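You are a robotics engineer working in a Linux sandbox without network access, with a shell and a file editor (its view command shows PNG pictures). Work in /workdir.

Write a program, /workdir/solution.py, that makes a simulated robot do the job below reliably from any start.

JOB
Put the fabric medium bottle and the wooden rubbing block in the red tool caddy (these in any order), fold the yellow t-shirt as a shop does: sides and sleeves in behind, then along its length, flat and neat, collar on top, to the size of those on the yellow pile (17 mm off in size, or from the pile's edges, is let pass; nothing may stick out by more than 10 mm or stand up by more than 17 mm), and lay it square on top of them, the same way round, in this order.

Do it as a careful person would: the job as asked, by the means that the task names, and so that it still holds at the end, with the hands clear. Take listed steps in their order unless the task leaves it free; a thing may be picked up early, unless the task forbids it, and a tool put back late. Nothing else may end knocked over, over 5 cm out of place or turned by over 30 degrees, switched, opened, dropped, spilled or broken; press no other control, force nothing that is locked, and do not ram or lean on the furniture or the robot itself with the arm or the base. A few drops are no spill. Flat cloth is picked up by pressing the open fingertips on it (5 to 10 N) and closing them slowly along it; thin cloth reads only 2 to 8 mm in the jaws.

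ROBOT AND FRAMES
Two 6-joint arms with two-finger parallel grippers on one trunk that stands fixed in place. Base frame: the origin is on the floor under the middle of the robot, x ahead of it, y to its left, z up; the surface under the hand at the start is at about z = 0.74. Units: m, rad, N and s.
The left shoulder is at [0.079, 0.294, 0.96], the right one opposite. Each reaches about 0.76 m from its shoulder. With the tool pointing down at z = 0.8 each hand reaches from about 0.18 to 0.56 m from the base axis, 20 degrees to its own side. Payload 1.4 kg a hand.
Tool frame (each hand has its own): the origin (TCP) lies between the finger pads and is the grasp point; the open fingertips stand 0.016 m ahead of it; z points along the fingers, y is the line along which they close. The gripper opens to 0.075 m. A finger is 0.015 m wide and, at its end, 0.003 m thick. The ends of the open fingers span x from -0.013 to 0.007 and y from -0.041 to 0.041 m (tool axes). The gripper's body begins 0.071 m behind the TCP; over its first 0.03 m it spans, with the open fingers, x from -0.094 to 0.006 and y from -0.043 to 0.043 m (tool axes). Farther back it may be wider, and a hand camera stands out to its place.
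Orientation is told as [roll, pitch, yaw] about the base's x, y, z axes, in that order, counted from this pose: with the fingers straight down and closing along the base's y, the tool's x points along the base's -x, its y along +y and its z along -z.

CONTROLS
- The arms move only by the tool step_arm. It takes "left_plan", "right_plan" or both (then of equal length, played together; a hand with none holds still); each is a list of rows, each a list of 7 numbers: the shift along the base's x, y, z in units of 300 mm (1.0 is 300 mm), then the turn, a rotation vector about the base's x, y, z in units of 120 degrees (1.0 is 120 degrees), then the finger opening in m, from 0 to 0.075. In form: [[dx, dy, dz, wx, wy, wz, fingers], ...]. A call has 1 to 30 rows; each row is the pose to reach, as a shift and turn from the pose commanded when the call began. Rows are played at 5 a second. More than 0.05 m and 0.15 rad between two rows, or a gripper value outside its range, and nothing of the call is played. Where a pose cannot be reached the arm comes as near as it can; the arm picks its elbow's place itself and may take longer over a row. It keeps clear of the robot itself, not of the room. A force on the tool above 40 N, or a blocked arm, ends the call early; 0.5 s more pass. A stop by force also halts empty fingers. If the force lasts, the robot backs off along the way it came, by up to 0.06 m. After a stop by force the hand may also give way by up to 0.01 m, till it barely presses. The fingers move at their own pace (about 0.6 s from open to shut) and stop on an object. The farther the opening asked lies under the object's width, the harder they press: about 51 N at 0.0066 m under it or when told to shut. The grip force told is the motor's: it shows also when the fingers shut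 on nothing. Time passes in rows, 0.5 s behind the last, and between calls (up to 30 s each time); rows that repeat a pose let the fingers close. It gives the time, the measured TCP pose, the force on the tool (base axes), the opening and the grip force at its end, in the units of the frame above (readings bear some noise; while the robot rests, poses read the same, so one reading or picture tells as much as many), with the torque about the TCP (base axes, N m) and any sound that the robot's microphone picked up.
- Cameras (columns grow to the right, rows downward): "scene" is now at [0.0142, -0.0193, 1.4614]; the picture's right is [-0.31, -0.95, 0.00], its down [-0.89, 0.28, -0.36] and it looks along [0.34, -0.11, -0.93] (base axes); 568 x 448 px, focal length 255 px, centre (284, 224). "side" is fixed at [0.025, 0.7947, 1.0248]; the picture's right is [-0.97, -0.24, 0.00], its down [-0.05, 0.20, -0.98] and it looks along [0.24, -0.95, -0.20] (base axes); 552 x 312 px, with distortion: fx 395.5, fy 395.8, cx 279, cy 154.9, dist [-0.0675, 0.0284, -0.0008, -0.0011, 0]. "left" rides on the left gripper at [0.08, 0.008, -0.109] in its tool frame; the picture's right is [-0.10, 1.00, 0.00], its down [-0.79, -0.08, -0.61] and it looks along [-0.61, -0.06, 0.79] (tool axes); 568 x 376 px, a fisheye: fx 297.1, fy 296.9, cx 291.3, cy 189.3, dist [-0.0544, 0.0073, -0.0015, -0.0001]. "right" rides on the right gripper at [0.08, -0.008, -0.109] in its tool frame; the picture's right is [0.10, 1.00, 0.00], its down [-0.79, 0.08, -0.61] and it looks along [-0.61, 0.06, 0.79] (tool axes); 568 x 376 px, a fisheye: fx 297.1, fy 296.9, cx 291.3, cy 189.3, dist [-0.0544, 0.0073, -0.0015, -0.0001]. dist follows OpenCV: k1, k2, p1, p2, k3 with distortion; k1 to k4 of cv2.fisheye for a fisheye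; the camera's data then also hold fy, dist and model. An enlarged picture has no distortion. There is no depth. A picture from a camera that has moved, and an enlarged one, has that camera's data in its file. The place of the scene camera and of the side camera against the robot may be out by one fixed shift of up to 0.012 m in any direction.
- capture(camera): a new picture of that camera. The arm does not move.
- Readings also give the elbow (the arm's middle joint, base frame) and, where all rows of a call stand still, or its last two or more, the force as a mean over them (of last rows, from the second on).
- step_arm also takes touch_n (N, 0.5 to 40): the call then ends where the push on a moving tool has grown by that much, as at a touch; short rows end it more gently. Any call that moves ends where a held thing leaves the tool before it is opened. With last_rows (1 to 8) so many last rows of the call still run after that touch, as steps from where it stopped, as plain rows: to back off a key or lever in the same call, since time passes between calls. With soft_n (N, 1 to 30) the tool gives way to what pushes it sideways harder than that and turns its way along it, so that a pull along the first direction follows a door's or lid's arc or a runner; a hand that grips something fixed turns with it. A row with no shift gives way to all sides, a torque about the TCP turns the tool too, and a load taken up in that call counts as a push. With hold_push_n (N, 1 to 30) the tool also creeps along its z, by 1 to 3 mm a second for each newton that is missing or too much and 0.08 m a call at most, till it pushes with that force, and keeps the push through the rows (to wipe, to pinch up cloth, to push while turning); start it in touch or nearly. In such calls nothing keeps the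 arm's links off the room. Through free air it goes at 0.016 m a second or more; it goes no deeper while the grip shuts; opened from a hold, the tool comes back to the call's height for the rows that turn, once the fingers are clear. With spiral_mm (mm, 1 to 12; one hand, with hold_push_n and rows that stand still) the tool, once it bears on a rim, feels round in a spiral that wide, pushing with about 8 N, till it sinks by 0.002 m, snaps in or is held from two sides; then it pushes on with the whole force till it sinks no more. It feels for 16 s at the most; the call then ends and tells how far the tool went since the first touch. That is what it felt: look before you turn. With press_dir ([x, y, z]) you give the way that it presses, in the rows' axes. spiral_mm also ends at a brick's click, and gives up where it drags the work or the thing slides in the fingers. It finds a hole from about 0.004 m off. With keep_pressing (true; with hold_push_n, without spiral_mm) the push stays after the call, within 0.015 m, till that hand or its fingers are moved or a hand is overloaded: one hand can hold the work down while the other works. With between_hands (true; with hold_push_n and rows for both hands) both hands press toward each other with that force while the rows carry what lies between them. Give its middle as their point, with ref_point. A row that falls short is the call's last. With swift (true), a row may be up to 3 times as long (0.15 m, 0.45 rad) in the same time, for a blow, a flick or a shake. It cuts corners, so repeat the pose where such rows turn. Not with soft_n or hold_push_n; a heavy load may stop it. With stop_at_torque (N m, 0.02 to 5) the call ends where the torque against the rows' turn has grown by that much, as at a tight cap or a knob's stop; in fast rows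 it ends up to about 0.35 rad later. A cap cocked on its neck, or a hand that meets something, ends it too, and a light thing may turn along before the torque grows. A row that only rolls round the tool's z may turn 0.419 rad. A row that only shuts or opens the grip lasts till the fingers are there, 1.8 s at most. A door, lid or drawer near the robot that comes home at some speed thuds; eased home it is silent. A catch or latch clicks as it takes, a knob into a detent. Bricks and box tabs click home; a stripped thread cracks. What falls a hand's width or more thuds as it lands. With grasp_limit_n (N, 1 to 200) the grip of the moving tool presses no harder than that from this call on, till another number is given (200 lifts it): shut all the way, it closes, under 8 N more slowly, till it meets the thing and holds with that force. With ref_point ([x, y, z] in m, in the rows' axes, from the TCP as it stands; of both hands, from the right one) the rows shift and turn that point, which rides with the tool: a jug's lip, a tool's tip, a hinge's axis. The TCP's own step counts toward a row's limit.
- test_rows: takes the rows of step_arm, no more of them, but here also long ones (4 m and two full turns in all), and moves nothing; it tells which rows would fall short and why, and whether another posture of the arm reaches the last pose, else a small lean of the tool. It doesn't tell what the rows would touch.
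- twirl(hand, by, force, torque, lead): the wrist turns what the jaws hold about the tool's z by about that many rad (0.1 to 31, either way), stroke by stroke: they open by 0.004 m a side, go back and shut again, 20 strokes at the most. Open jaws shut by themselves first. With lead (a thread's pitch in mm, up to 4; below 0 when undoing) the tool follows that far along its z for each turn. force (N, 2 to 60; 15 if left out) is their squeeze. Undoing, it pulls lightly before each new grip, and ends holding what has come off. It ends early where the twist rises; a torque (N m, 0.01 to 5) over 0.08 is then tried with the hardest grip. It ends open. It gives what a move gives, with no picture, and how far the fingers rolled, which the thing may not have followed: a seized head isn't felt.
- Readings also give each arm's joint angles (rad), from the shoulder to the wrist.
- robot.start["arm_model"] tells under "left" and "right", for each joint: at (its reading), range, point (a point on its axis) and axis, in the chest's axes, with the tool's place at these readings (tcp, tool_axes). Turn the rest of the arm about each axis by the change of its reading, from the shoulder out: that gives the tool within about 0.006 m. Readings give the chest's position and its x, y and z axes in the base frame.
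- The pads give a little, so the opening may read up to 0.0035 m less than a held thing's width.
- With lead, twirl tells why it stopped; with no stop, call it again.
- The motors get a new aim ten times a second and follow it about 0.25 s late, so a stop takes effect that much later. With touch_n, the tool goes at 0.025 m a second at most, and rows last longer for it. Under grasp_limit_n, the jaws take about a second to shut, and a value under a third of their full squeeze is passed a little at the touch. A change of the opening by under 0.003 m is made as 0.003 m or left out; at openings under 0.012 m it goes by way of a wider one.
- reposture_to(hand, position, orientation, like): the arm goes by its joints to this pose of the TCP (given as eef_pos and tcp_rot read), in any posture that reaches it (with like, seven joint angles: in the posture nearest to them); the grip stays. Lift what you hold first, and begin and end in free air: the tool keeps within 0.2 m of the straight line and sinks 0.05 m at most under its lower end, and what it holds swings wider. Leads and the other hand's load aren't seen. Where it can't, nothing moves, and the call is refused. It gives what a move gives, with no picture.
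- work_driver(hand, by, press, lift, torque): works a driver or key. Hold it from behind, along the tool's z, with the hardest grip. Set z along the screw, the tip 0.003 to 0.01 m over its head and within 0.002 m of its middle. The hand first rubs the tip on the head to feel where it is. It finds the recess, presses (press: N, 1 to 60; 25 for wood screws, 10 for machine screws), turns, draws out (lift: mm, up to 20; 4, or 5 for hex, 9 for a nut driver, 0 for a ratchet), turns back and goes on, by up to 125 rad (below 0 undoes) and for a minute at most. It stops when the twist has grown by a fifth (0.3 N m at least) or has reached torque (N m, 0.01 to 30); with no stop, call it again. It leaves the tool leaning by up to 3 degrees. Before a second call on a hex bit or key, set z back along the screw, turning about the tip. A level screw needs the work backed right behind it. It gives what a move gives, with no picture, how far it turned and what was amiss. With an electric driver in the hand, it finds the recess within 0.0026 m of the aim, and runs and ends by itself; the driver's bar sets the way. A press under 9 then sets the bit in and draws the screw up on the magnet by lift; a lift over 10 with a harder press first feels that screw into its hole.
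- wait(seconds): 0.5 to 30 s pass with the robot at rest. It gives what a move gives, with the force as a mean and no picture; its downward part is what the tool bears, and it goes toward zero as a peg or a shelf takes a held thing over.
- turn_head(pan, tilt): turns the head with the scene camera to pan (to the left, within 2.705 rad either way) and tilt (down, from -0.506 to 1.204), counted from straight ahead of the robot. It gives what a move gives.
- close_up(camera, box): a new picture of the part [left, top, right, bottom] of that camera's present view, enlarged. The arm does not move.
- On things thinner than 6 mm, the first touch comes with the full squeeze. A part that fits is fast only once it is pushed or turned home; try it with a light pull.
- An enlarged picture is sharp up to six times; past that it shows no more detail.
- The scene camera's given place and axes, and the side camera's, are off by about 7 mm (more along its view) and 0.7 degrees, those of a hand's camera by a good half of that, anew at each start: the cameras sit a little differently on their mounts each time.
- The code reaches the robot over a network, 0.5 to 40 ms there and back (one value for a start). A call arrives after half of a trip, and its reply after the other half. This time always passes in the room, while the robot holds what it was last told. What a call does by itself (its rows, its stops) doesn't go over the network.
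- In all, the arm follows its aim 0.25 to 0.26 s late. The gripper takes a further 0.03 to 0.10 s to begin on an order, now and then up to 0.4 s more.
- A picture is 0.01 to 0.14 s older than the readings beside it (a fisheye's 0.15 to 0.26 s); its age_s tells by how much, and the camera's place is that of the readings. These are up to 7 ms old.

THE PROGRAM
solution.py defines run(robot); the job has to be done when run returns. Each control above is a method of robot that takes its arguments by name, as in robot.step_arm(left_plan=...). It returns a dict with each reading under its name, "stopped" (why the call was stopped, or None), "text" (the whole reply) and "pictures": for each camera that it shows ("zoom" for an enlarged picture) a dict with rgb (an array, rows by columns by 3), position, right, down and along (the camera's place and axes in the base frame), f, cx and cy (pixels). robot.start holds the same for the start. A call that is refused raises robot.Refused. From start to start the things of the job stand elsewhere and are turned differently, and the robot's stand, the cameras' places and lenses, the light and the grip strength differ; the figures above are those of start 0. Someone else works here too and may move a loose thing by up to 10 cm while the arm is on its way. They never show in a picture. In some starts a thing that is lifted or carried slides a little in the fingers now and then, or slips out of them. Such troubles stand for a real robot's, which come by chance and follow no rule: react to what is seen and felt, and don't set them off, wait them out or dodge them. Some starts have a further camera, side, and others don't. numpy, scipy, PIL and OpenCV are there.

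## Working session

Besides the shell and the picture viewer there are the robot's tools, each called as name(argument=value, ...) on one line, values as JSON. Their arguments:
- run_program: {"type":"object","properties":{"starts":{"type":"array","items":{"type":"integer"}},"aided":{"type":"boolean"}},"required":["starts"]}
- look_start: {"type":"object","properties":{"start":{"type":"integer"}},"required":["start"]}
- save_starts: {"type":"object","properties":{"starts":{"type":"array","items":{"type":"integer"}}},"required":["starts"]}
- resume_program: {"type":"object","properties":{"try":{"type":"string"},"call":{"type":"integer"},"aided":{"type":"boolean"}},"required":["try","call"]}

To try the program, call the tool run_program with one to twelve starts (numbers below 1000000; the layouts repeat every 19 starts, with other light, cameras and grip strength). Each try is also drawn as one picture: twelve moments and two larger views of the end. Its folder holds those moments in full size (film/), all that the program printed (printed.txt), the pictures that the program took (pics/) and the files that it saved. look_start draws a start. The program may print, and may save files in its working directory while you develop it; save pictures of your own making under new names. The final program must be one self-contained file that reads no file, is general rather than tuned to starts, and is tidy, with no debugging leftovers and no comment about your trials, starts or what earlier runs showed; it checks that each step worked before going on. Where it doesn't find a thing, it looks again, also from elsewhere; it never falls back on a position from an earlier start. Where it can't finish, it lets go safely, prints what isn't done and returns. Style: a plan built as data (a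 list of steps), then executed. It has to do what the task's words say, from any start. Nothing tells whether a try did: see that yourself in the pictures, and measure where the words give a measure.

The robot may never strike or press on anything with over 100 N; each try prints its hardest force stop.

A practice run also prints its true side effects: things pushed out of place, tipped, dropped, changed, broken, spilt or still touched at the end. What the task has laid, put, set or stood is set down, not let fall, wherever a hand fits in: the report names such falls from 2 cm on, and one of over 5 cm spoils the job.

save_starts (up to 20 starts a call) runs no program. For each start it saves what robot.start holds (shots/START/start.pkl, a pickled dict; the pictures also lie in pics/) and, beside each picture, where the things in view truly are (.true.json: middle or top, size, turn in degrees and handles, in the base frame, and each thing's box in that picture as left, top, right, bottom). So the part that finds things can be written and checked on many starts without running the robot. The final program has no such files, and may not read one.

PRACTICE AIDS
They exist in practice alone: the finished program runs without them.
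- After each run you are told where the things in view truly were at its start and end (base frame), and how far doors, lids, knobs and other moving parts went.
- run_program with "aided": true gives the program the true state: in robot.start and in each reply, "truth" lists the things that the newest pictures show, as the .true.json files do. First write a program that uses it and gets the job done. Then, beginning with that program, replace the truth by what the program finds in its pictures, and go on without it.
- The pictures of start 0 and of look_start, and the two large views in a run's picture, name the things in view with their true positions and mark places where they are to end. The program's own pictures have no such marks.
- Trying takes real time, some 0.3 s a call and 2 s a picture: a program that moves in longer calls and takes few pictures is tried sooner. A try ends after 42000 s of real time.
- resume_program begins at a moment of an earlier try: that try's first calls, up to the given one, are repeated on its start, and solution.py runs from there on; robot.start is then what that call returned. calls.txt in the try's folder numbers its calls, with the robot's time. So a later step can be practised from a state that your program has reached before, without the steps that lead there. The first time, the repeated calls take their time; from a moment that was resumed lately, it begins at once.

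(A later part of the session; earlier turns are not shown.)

View /workdir/dev/t.png

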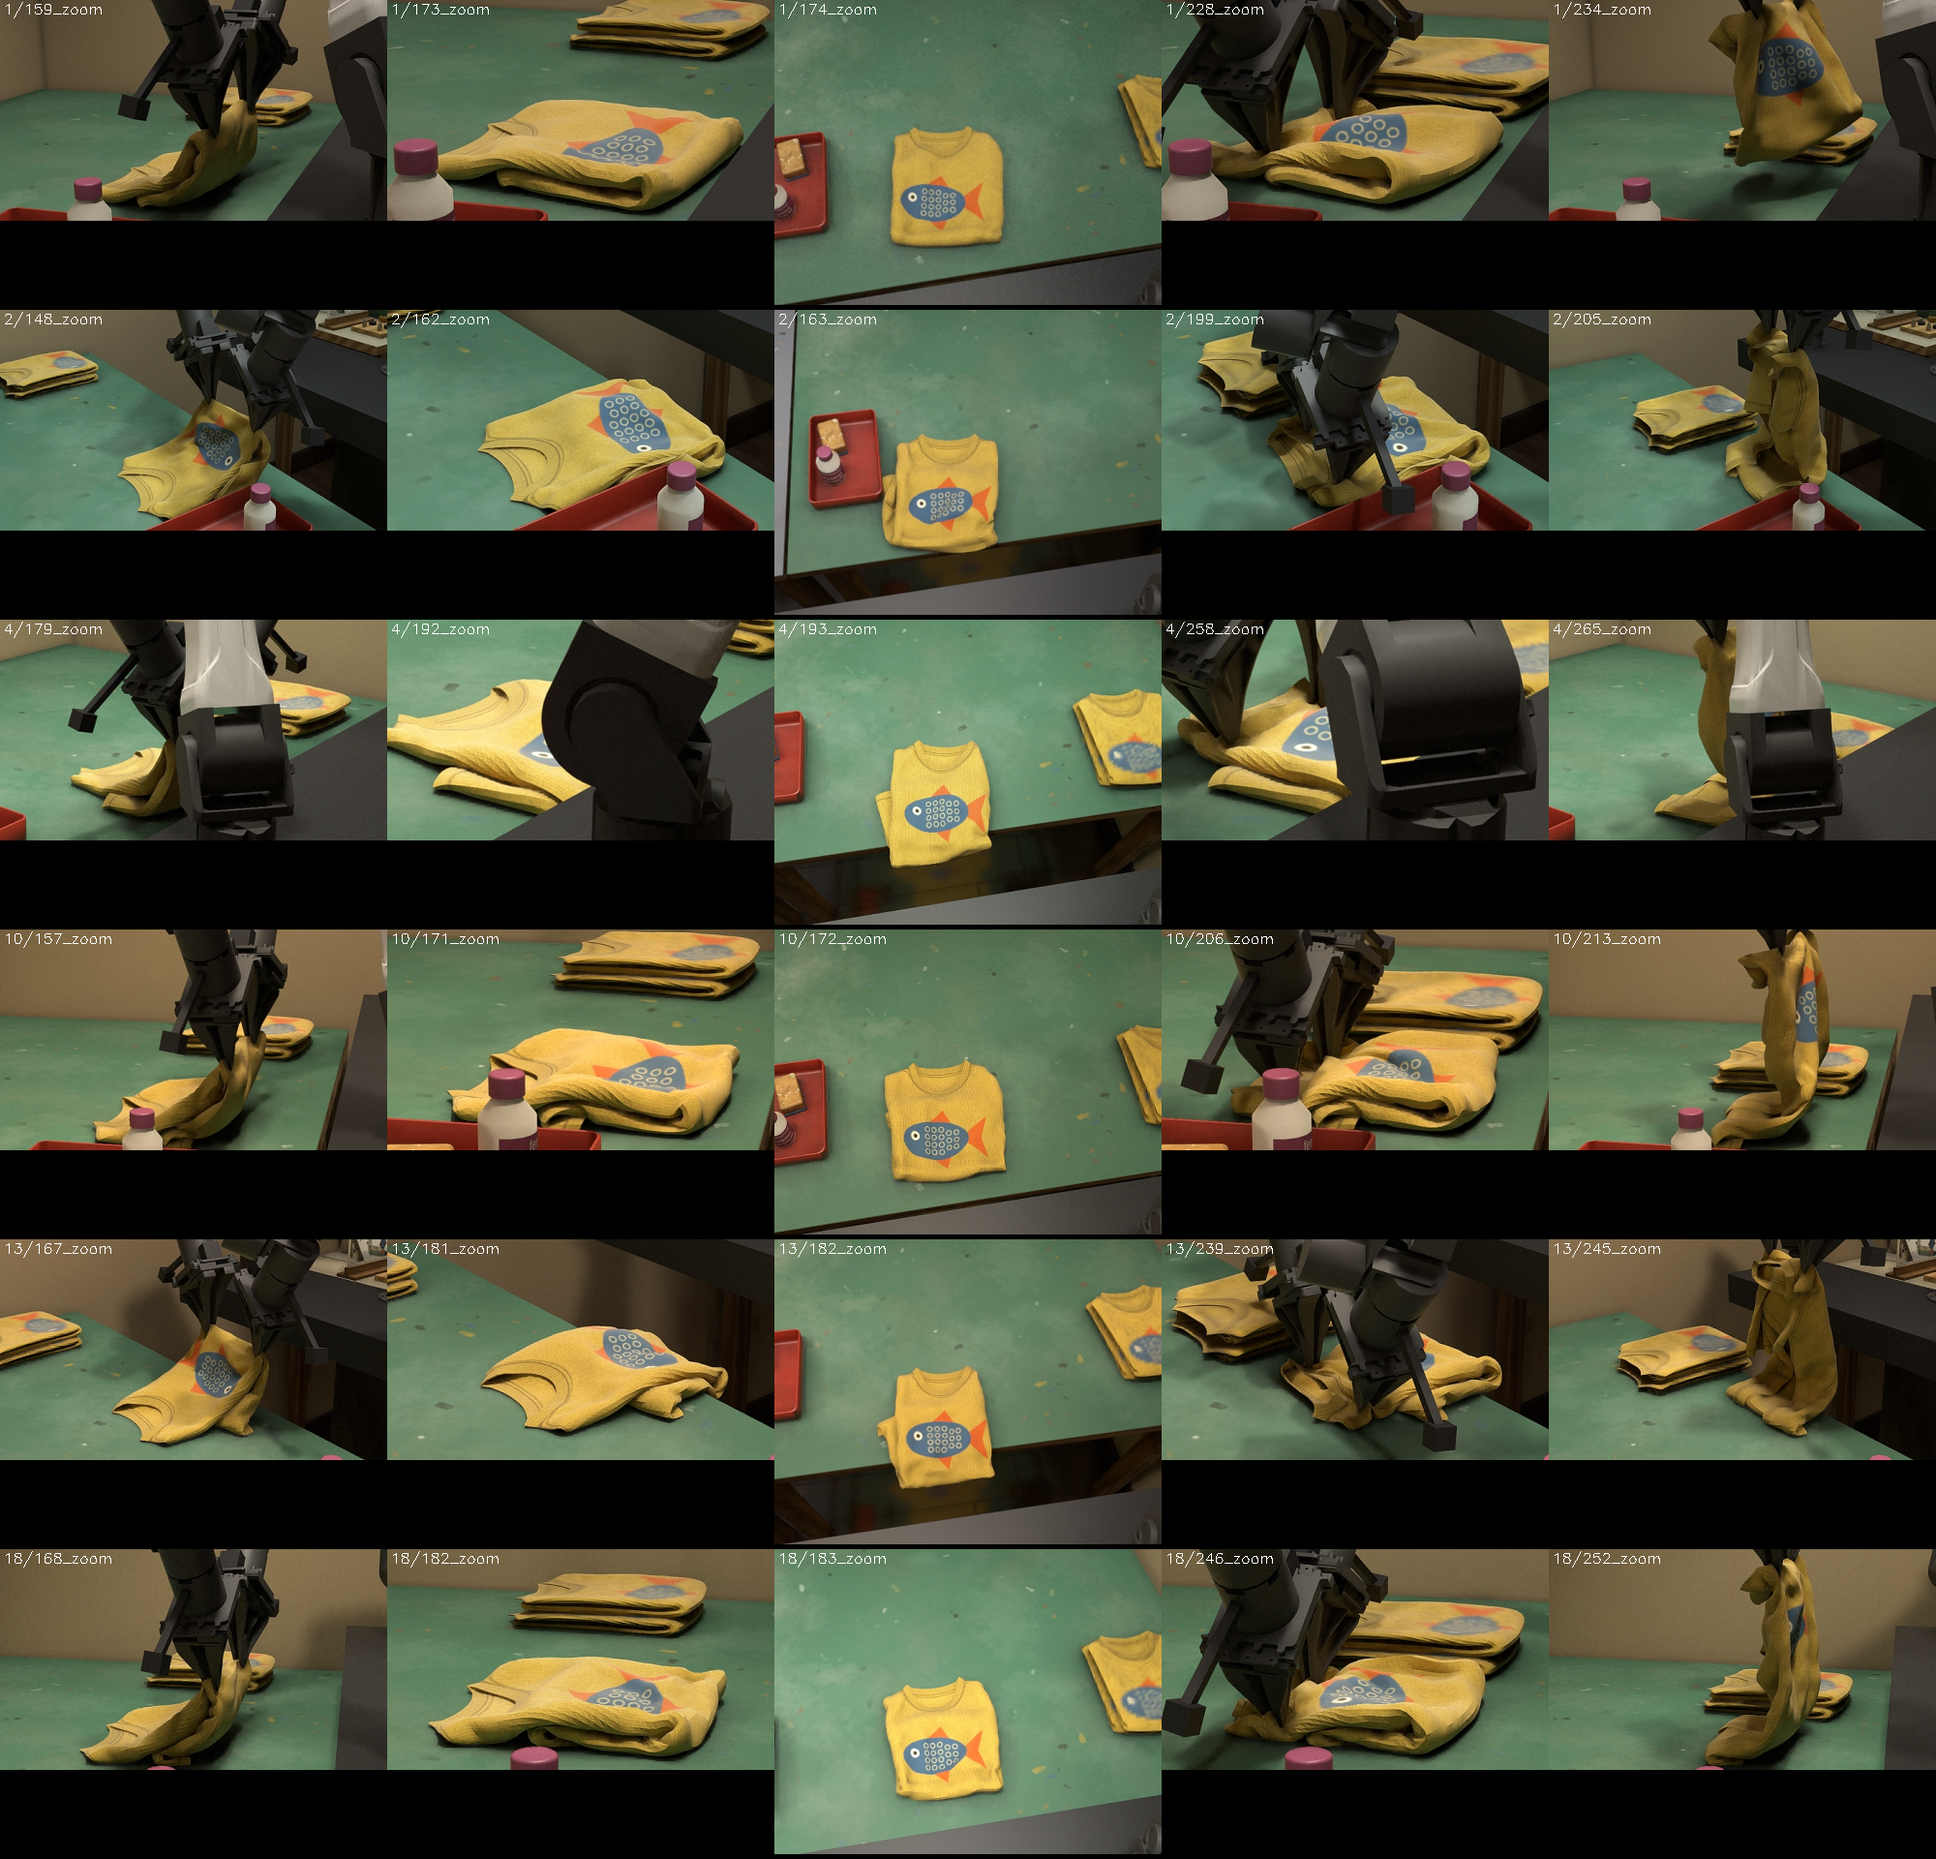

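```bash
cd /workdir; wc -l src/*.py; cat src/a_head.py src/b_view.py
```

```text
  100 src/a_head.py
  200 src/b_view.py
   89 src/c_find.py
  275 src/d_arms.py
  289 src/e_job.py
  337 src/f_fold.py
   26 src/g_run.py
 1316 total
"""Put the bottle and the block in the caddy, fold the t-shirt and lay it on the pile.

The shirt lies face up, so each fold is made by pinching its line at both ends, lifting it until
the part to be hidden hangs free, and laying the line down over that part. The last fold needs
both hands over the pile, so the pile is drawn in for it and slid back to its place afterwards.

Points are in the base frame, in metres; angles are in degrees.
"""
import copy
import itertools
from dataclasses import dataclass, replace

import cv2
import numpy as np
from scipy import ndimage
from scipy.spatial import cKDTree
from scipy.spatial.transform import Rotation

HANDS = ("left", "right")
SIDES = {"left": 1, "right": -1}
UP = np.array([0.0, 0.0, 1.0])
LEVEL = np.diag([1.0, 1.0, 0.0])
CORNERS = np.array([(0.5, 0.5), (0.5, -0.5), (-0.5, -0.5), (-0.5, 0.5)])

TABLE_Z = 0.74
CLOTH_Z = 0.743
PILE_Z = 0.78
TABLE_AREA = (0.15, 0.90, -0.85, 0.45)


class Trouble(Exception):
    """A step did not work and cannot be put right."""


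# ---------------------------------------------------------------- geometry

def unit(angle):
    return np.array([np.cos(np.radians(angle)), np.sin(np.radians(angle))])


def heading(vector):
    return float(np.degrees(np.arctan2(vector[1], vector[0])))


def raised(points, z):
    """Plane points at height z."""
    points = np.asarray(points, float)[..., :2]
    return np.concatenate([points, np.full(points.shape[:-1] + (1,), z)], -1)


def box_round(points, margin):
    """(least x, greatest x, least y, greatest y) round some points."""
    points = np.atleast_2d(points)[:, :2]
    low, high = points.min(0) - margin, points.max(0) + margin
    return low[0], high[0], low[1], high[1]


def normed(vectors):
    return vectors / (np.linalg.norm(vectors, axis=-1, keepdims=True) + 1e-12)


def trace(corners, z, step=0.002):
    """An outline along some corners, with the cloth on its left: rows of x, y, z and the way into the cloth."""
    corners = np.asarray(corners)
    points = np.vstack([np.linspace(a, b, 1 + int(np.linalg.norm(b - a) / step), endpoint=False)
                        for a, b in zip(corners, corners[1:])])
    return np.hstack([raised(points, z), normed(np.gradient(points, axis=0))[:, ::-1] * [-1, 1]])


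@dataclass(frozen=True)
class Frame:
    """A place on the table with a direction: u runs along it, v to the left of it."""
    origin: np.ndarray
    angle: float

    @property
    def axes(self):
        return np.array([unit(self.angle), unit(self.angle + 90)])

    def at(self, uv):
        return self.origin + np.asarray(uv, float) @ self.axes

    def local(self, points):
        return (np.asarray(points, float)[..., :2] - self.origin) @ self.axes.T

    def shifted(self, uv):
        return Frame(self.at(uv), self.angle)

    def place(self, outline):
        """An outline given in this frame, in the base frame."""
        return np.column_stack([self.at(outline[:, :2]), outline[:, 2], outline[:, 3:] @ self.axes])


def rectangle(points):
    """The least rectangle round some points: its frame (u along the longer side), length and width."""
    centre, size, angle = cv2.minAreaRect((points * 1000).astype(np.float32))
    if size[0] < size[1]:
        size, angle = size[::-1], angle + 90
    return Frame(np.array(centre) / 1000, (angle + 90) % 180 - 90), size[0] / 1000, size[1] / 1000


# ---------------------------------------------------------------- pictures

# Each colour is a test on log(red / green) and log(green / blue), balanced on the green table top.
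TABLE_COLOUR = (-0.28, 0.28)
COLOURS = {
    "table": lambda red, yellow: (red < -0.11) & (yellow > 0.08) & (yellow < 0.55),
    "cool": lambda red, yellow: (red < -0.08) & (yellow < 0.55),
    "cloth": lambda red, yellow: (red > -0.1) & (yellow > 0.54) & (yellow - red > 0.42),
    "orange": lambda red, yellow: (red > 0.3) & (yellow > 0.45),
    "print": lambda red, yellow: (red < 0.12) & (yellow < 0.28),
    "caddy": lambda red, yellow: (red > 0.55) & (yellow > -0.05) & (yellow < 0.55),
    "cap": lambda red, yellow: (red > 0.22) & (yellow < -0.04),
    "wood": lambda red, yellow: (red > 0.04) & (red < 0.55) & (yellow > 0.24) & (yellow < 0.66) & (abs(yellow - red - 0.26) < 0.26),
}


def down_to(rise, rays):
    """How far some rays have gone in the plane when they have risen by so much."""
    return rays[..., :2] * rise / np.minimum(rays[..., 2:], -1e-3)


class View:
    """A picture with its camera."""

    def __init__(self, picture):
        self.position = np.array(picture["position"], float)
        self.axes = np.array([picture[name] for name in ("right", "down", "along")], float)
        self.focal = np.array([picture["f"], picture.get("fy", picture["f"])], float)
        self.centre = np.array([picture["cx"], picture["cy"]], float)
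        self.fisheye = picture["dist"] if picture.get("model") == "fisheye" else None
        logs = np.log(cv2.GaussianBlur(np.asarray(picture["rgb"], np.float32), (0, 0), 0.9) + 4)
        self.light = logs.mean(2)
        self.redness = logs[..., 0] - logs[..., 1]
        self.yellowness = logs[..., 1] - logs[..., 2]
        table = self.colour("table")
        if table.mean() > 0.02:
            self.redness += TABLE_COLOUR[0] - np.median(self.redness[table])
            self.yellowness += TABLE_COLOUR[1] - np.median(self.yellowness[table])
        overexposed = logs[..., 0] > np.log(252)
        self.redness[overexposed] = np.maximum(self.redness[overexposed], 0.1)

    def moved(self, motion, about):
        """The same picture, its camera shifted by motion[:3] and turned about a point by motion[3:]."""
        turn = Rotation.from_rotvec(motion[3:]).as_matrix()
        view = copy.copy(self)
        view.position = about + turn @ (self.position - about) + motion[:3]
        view.axes = self.axes @ turn.T
        return view

    def _lens(self, angle):
        return angle * (1 + sum(k * angle ** (2 * i + 2) for i, k in enumerate(self.fisheye)))

    def project(self, points):
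        seen = (np.asarray(points, float) - self.position) @ self.axes.T
        if self.fisheye is None:
            return self.centre + self.focal * seen[..., :2] / np.maximum(seen[..., 2:], 1e-4)
        radius = np.linalg.norm(seen[..., :2], axis=-1, keepdims=True) + 1e-12
        angle = np.minimum(np.arctan2(radius, seen[..., 2:]), 1.6)
        return self.centre + self.focal * seen[..., :2] / radius * self._lens(angle)

    def rays(self, pixels):
        """The directions in which some pixels look."""
        rays = (pixels - self.centre) / self.focal
        if self.fisheye is None:
            return raised(rays, 1.0) @ self.axes
        radius = np.linalg.norm(rays, axis=-1, keepdims=True) + 1e-12
        angles = np.linspace(0, 1.6, 400)
        angle = np.interp(radius, self._lens(angles), angles)
        return np.concatenate([rays / radius * np.sin(angle), np.cos(angle)], -1) @ self.axes

    def ground(self, pixels, z):
        """Where the rays of some pixels meet the level z."""
        return self.position[:2] + down_to(z - self.position[2], self.rays(pixels))

    def sample(self, image, points):
        """What an image of this view holds at some points in space."""
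        columns, rows = self.project(points).astype(int).T
        return image.take(np.ravel_multi_index((rows, columns), image.shape, mode="clip"))

    def colour(self, name):
        """The pixels of one of the COLOURS."""
        return COLOURS[name](self.redness, self.yellowness) & (self.light > np.log(24))

    def patches(self, mask, box, heights, least_area, cell=0.001):
        """Connected sets of plane points that show on the mask at all the heights, the largest first."""
        grid = np.stack(np.meshgrid(np.arange(box[0], box[1], cell), np.arange(box[2], box[3], cell),
                                    indexing="ij"), -1)
        mask = mask.astype(np.float32)
        hit = np.ones(grid.shape[:2], bool)
        for z in heights:
            pixels = (self.project(raised(grid, z)) - 0.5).astype(np.float32)
            hit &= cv2.remap(mask, pixels[..., 0], pixels[..., 1], cv2.INTER_LINEAR) > 0.5
        hit = ndimage.binary_opening(ndimage.binary_fill_holes(hit), iterations=2)
        labels, _ = ndimage.label(hit)
        areas = np.bincount(labels.ravel())[1:] * cell ** 2
        return [grid[labels == k + 1] for k in np.argsort(-areas) if areas[k] >= least_area]

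    def cloth_edges(self):
        """Where the yellow cloth meets the green table or the blue print: rows of a pixel and the way into the cloth."""
        yellow = ndimage.binary_erosion(self.colour("cloth") & (self.light > np.log(45)), iterations=2)
        if not yellow.any():
            return np.zeros((0, 4))
        warmth = self.redness + self.yellowness
        level = warmth - np.median(warmth[yellow]) + 0.5
        cool = ndimage.binary_erosion(self.colour("cool"))
        near = ndimage.maximum_filter(yellow, 13) & ndimage.maximum_filter(cool, 33)
        inward = normed(np.stack(np.gradient(cv2.GaussianBlur(level, (0, 0), 1.5))[::-1], -1))
        here, found = level[:-1, :-1], []
        for step, there in (((1, 0), level[:-1, 1:]), ((0, 1), level[1:, :-1])):
            rows, columns = np.nonzero((here * there < 0) & near[:-1, :-1])
            part = here[rows, columns] / (here[rows, columns] - there[rows, columns])
            found.append(np.hstack([np.stack([columns, rows], -1) + 0.5 + np.outer(part, step), inward[rows, columns]]))
        return np.concatenate(found)

    def outline(self, edges, z):
        """Edges of the picture as an outline at height z."""
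        points = self.ground(edges[:, :2], z)
        along = self.ground(edges[:, :2] + edges[:, :1:-1] * [-1, 1], z) - points
        return np.hstack([raised(points, z), normed(along)[:, ::-1] * [-1, 1]])

    def fingertip(self, guess, reach=36):
        """The pixel at the top of the dark finger that stands up near a guess."""
        left, top = (guess - reach).astype(int)
        light = np.exp(self.light[top:top + 3 * reach, left:left + 2 * reach])
        dark = np.percentile(light, 6)
        labels, _ = ndimage.label(light < dark + 0.45 * (np.percentile(light[:reach // 2], 25) - dark))
        rows, columns = np.nonzero(labels == np.bincount(labels[-1], minlength=2)[1:].argmax() + 1)
        return np.array([left + columns[rows < rows.min() + 3].mean(), top + rows.min()]) + 0.5 if len(rows) else guess


def camera_shift(view, fingertips):
    """How far a hand's camera sits from its given place, to judge by its two fingertips; None if they are unclear."""
    expected = view.project(fingertips)
    misses = (np.array([view.fingertip(pixel) for pixel in expected]) - expected).ravel()
    slopes = np.stack([(view.project(fingertips - nudge) - expected).ravel() / 0.001 for nudge in np.eye(3) * 0.001], 1)
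    shift = np.linalg.solve(slopes.T @ slopes + np.eye(3) / 0.005 ** 2, slopes.T @ misses)
    return shift if np.abs(misses - slopes @ shift).max() < 2 and np.linalg.norm(shift) < 0.025 else None


@dataclass(frozen=True)
class Fit:
    """A motion of a camera that lays an outline on the edges that it shows; `knowledge` is the inverse of its covariance."""
    motion: np.ndarray
    knowledge: np.ndarray
    matched: int
    cost: float


def rough_motions(view, edges, outline, about, doubt):
    """Of many likely motions of a camera, the few that bring most edge pixels near an outline."""
    spread = np.sqrt(np.diag(doubt))
    if spread.max() < 0.019:
        return []
    motions = np.random.default_rng(0).uniform(-3, 3, (1500, 6)) * np.where(spread > 0.019, spread, 0)
    turns = Rotation.from_rotvec(motions[:, 3:]).as_matrix()
    places = (about + turns @ (view.position - about) + motions[:, :3])[:, None]
    rises, edges = outline[:, 2].mean() - places[..., 2:], edges[::1 + len(edges) // 150]
    runs = down_to(rises, view.rays(edges[:, :2]) @ turns.transpose(0, 2, 1))
    inward = np.broadcast_to(view.outline(edges, CLOTH_Z)[:, 3:], runs.shape)
    gaps, _ = cKDTree(outline[:, [0, 1, 3, 4]] * [1, 1, 0.01, 0.01]).query(
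        np.dstack([places[..., :2] + runs, 0.01 * inward]), distance_upper_bound=0.06)
    angles = gaps / np.hypot(np.linalg.norm(runs, axis=2), rises[..., 0])
    costs = np.minimum(angles / 0.05, 1).mean(1) + 0.004 * np.square(motions / spread).sum(1)
    return motions[costs.argsort()[:4]]


def refined(motion, view, edges, outline, about, doubt, noise):
    """The best fit near a given motion."""
    prior, onward = np.linalg.inv(doubt), raised(outline[:, :2:-1] * [0.001, -0.001], 0.0)
    for slack in (14, 10, 7, 7, 5, 5, 3.5, 3.5, 2.5, 2.5):
        now = view.moved(motion, about)
        pixels = now.project(outline[:, :3])
        normals = normed(now.project(outline[:, :3] + onward) - pixels)[:, ::-1] * [1, -1]
        gaps, nearest = cKDTree(np.hstack([pixels, 10 * normals])).query(edges * [1, 1, 10, 10])
        points, pixels, normals = outline[nearest, :3], pixels[nearest], normals[nearest]
        misses = ((edges[:, :2] - pixels) * normals).sum(1)
        gaps = np.maximum(abs(misses), gaps - 4)
        slopes = np.stack([((view.moved(motion + nudge, about).project(points) - pixels) * normals).sum(1) / 1e-4
                           for nudge in np.eye(6) * 1e-4], 1)
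        weights = (noise * np.hypot(1, 0.0027 * slopes[:, 2]) * (1 + (gaps / slack) ** 2)) ** -2
        knowledge = slopes.T @ (slopes * weights[:, None])
        motion = motion + np.linalg.solve(knowledge + prior, slopes.T @ (weights * misses) - prior @ motion)
    return Fit(motion, knowledge, 2 * int((gaps < 2.5).sum()), np.minimum(gaps / 5, 1).sum() + 2 * motion @ prior @ motion)


def register(view, outline, about, doubt, noise=3.0):
    """The best fit of an outline. doubt is the covariance of the camera's motion, noise that of an edge, in pixels."""
    edges = view.cloth_edges()[::2]
    if len(edges) < 20:
        return Fit(np.zeros(6), np.zeros((6, 6)), 0, np.inf)
    return min((refined(start, view, edges, outline, about, doubt, noise)
                for start in (np.zeros(6), *rough_motions(view, edges, outline, about, doubt))), key=lambda fit: fit.cost)


def chart(view, box, z):
    """The cloth edges that a view shows inside a box, as an outline at height z."""
    outline = view.outline(view.cloth_edges(), z)
    outline = outline[(outline[:, :2] > box[::2]).all(1) & (outline[:, :2] < box[1::2]).all(1)]
    return outline[np.unique(np.round(outline[:, :2] / 0.0015), axis=0, return_index=True)[1]]
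```

```bash
cd /workdir; cat src/c_find.py
```

```text
# ---------------------------------------------------------------- finding things

# The left half of the flat shirt: u from the hem to the collar, v from the middle line.
HALF_SHIRT = np.array([(0, 0), (0, 0.1665), (0.2605, 0.1665), (0.2463, 0.2037), (0.336, 0.26), (0.345, 0.255),
                       (0.398, 0.1645), (0.4263, 0.0943), (0.4364, 0.0683), (0.4496, 0.0544),
                       (0.438, 0.035), (0.434, 0)])
SHIRT_OUTLINE = trace(np.vstack([HALF_SHIRT * [1, -1], HALF_SHIRT[-2::-1]]), CLOTH_Z)
SHIRT_MIDDLE, PRINT_ON_SHIRT = np.array([0.227, 0.0]), np.array([0.276, 0.017])

# A shirt of the pile, from its middle: its four sides and the oval of its print.
FOLDED_LENGTH, FOLDED_WIDTH = 0.227, 0.184
PRINT_ON_PILE, PRINT_RADII = np.array([-0.057, 0.017]), np.array([0.0355, 0.057])
CIRCLE = unit(np.arange(0, 360, 2)).T
PILE_FLANKS = {1: [(0.085, 0.089), (-0.1, 0.08)], -1: [(-0.09, -0.087), (-0.07, -0.09), (-0.01, -0.094), (0.087, -0.091)]}
PILE_COLLAR = [(0.087, -0.091), (0.0914, -0.085), (0.099, -0.058), (0.109, -0.044), (0.102, -0.025),
               (0.0974, 0.002), (0.102, 0.035), (0.1095, 0.053), (0.103, 0.06)]
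PILE_FOLD = [(-0.103, 0.08), (-0.109, 0.04), (-0.112, 0), (-0.109, -0.05), (-0.1, -0.082)]
PILE_TOP = np.vstack([trace(PILE_COLLAR, PILE_Z - 0.009), trace(PRINT_ON_PILE + CIRCLE[::-1] * PRINT_RADII, PILE_Z - 0.002, 1)])
# The pile's outline for the scene camera, and for a camera low on its left (1) or right (-1).
PILE_OUTLINE = np.vstack([PILE_TOP, trace(PILE_FLANKS[-1], PILE_Z - 0.009)])
PILE_FROM = {side: np.vstack([PILE_TOP, trace(PILE_FOLD, PILE_Z - 0.007), trace(PILE_FLANKS[-side], PILE_Z - 0.003),
                              trace(PILE_FLANKS[side], TABLE_Z + 0.006)]) for side in (1, -1)}

CADDY_SIZE, CADDY_HEIGHT = np.array([0.19, 0.13]), 0.04


def cloth_patches(view, box, heights, least_area, cell=0.001):
    cloth = view.colour("cloth") | view.colour("orange")
    if not cloth.any():
        return []
    lit = view.light > np.percentile(view.light[cloth], 75) - 1.0
    return view.patches(ndimage.binary_closing(cloth & lit, iterations=2), box, heights, least_area, cell)


def guess_shirt(view):
    """A rough frame for the flat shirt: the origin in the middle of the hem, u toward the collar."""
    patches = cloth_patches(view, TABLE_AREA, [CLOTH_Z], 0.12, cell=0.003)
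    if not patches:
        return None
    edges = cKDTree(chart(view, box_round(patches[0], 0.02), CLOTH_Z)[:, :2])
    frames = [Frame(patches[0].mean(0), angle).shifted(-SHIRT_MIDDLE) for angle in range(-180, 180, 4)]
    return min(frames, key=lambda frame: np.minimum(edges.query(frame.at(SHIRT_OUTLINE[::4, :2]))[0], 0.03).mean())


def fit_outline(view, guess, outline, tilt=1e-4):
    """The frame in which an outline lies on the cloth, and the error in the camera's height and tilt that it shows."""
    fit = register(view, guess.place(outline), view.position, np.diag([0.03, 0.03, tilt, tilt, tilt, 0.1]) ** 2)
    if fit.matched < 200:
        return None
    turn, foot = -np.degrees(fit.motion[5]), view.position[:2]
    frame = Frame(Frame(foot, turn).at(guess.origin - foot - fit.motion[:2]), guess.angle + turn)
    return frame, fit.motion * [0, 0, 1, 1, 1, 0]


def find_prints(view, box, z):
    """The frames of the blue ovals on the shirts' chests: u toward the collar, the long axis along v."""
    on_cloth = ndimage.binary_fill_holes(view.colour("cloth") | view.colour("orange"))
    for oval in view.patches(ndimage.binary_closing(view.colour("print") & on_cloth, iterations=2), box, [z], 0.004):
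        spreads, axes = np.linalg.eigh(np.cov(oval.T))
        if 2 * np.sqrt(spreads[1]) < 1.3 * PRINT_RADII[1]:
            yield Frame(oval.mean(0), (heading(axes[:, 0]) + 90) % 180 - 90)


def find_caddy(view, box):
    for patch in view.patches(ndimage.binary_closing(view.colour("caddy"), iterations=3), box,
                              [TABLE_Z + 0.008, TABLE_Z + CADDY_HEIGHT - 0.002], 0.008, cell=0.002):
        frame, *size = rectangle(patch)
        if np.abs(size - CADDY_SIZE).max() < 0.028:
            return frame
    return None


def find_bottle(view, box):
    """The frame of the standing bottle, found by its cap, the brightest pink patch."""
    caps = [patch for patch in view.patches(view.colour("cap"), box, [TABLE_Z + 0.094, TABLE_Z + 0.1], 0.00015)
            if rectangle(patch)[1] < 0.04]
    caps.sort(key=lambda patch: view.sample(view.light, raised(patch, TABLE_Z + 0.1)).mean())
    return Frame(caps[-1].mean(0), 0.0) if caps else None


def find_block(view, box):
    """The frame of the block, u along its length."""
    wood = ndimage.binary_closing(view.colour("wood") & ~view.colour("cloth"), iterations=2)
    for patch in view.patches(wood, box, [TABLE_Z + 0.024, TABLE_Z + 0.034], 0.0015):
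        frame, length, width = rectangle(patch)
        if 0.05 < length < 0.09 and 0.028 < width < 0.058:
            return frame
    return None
```

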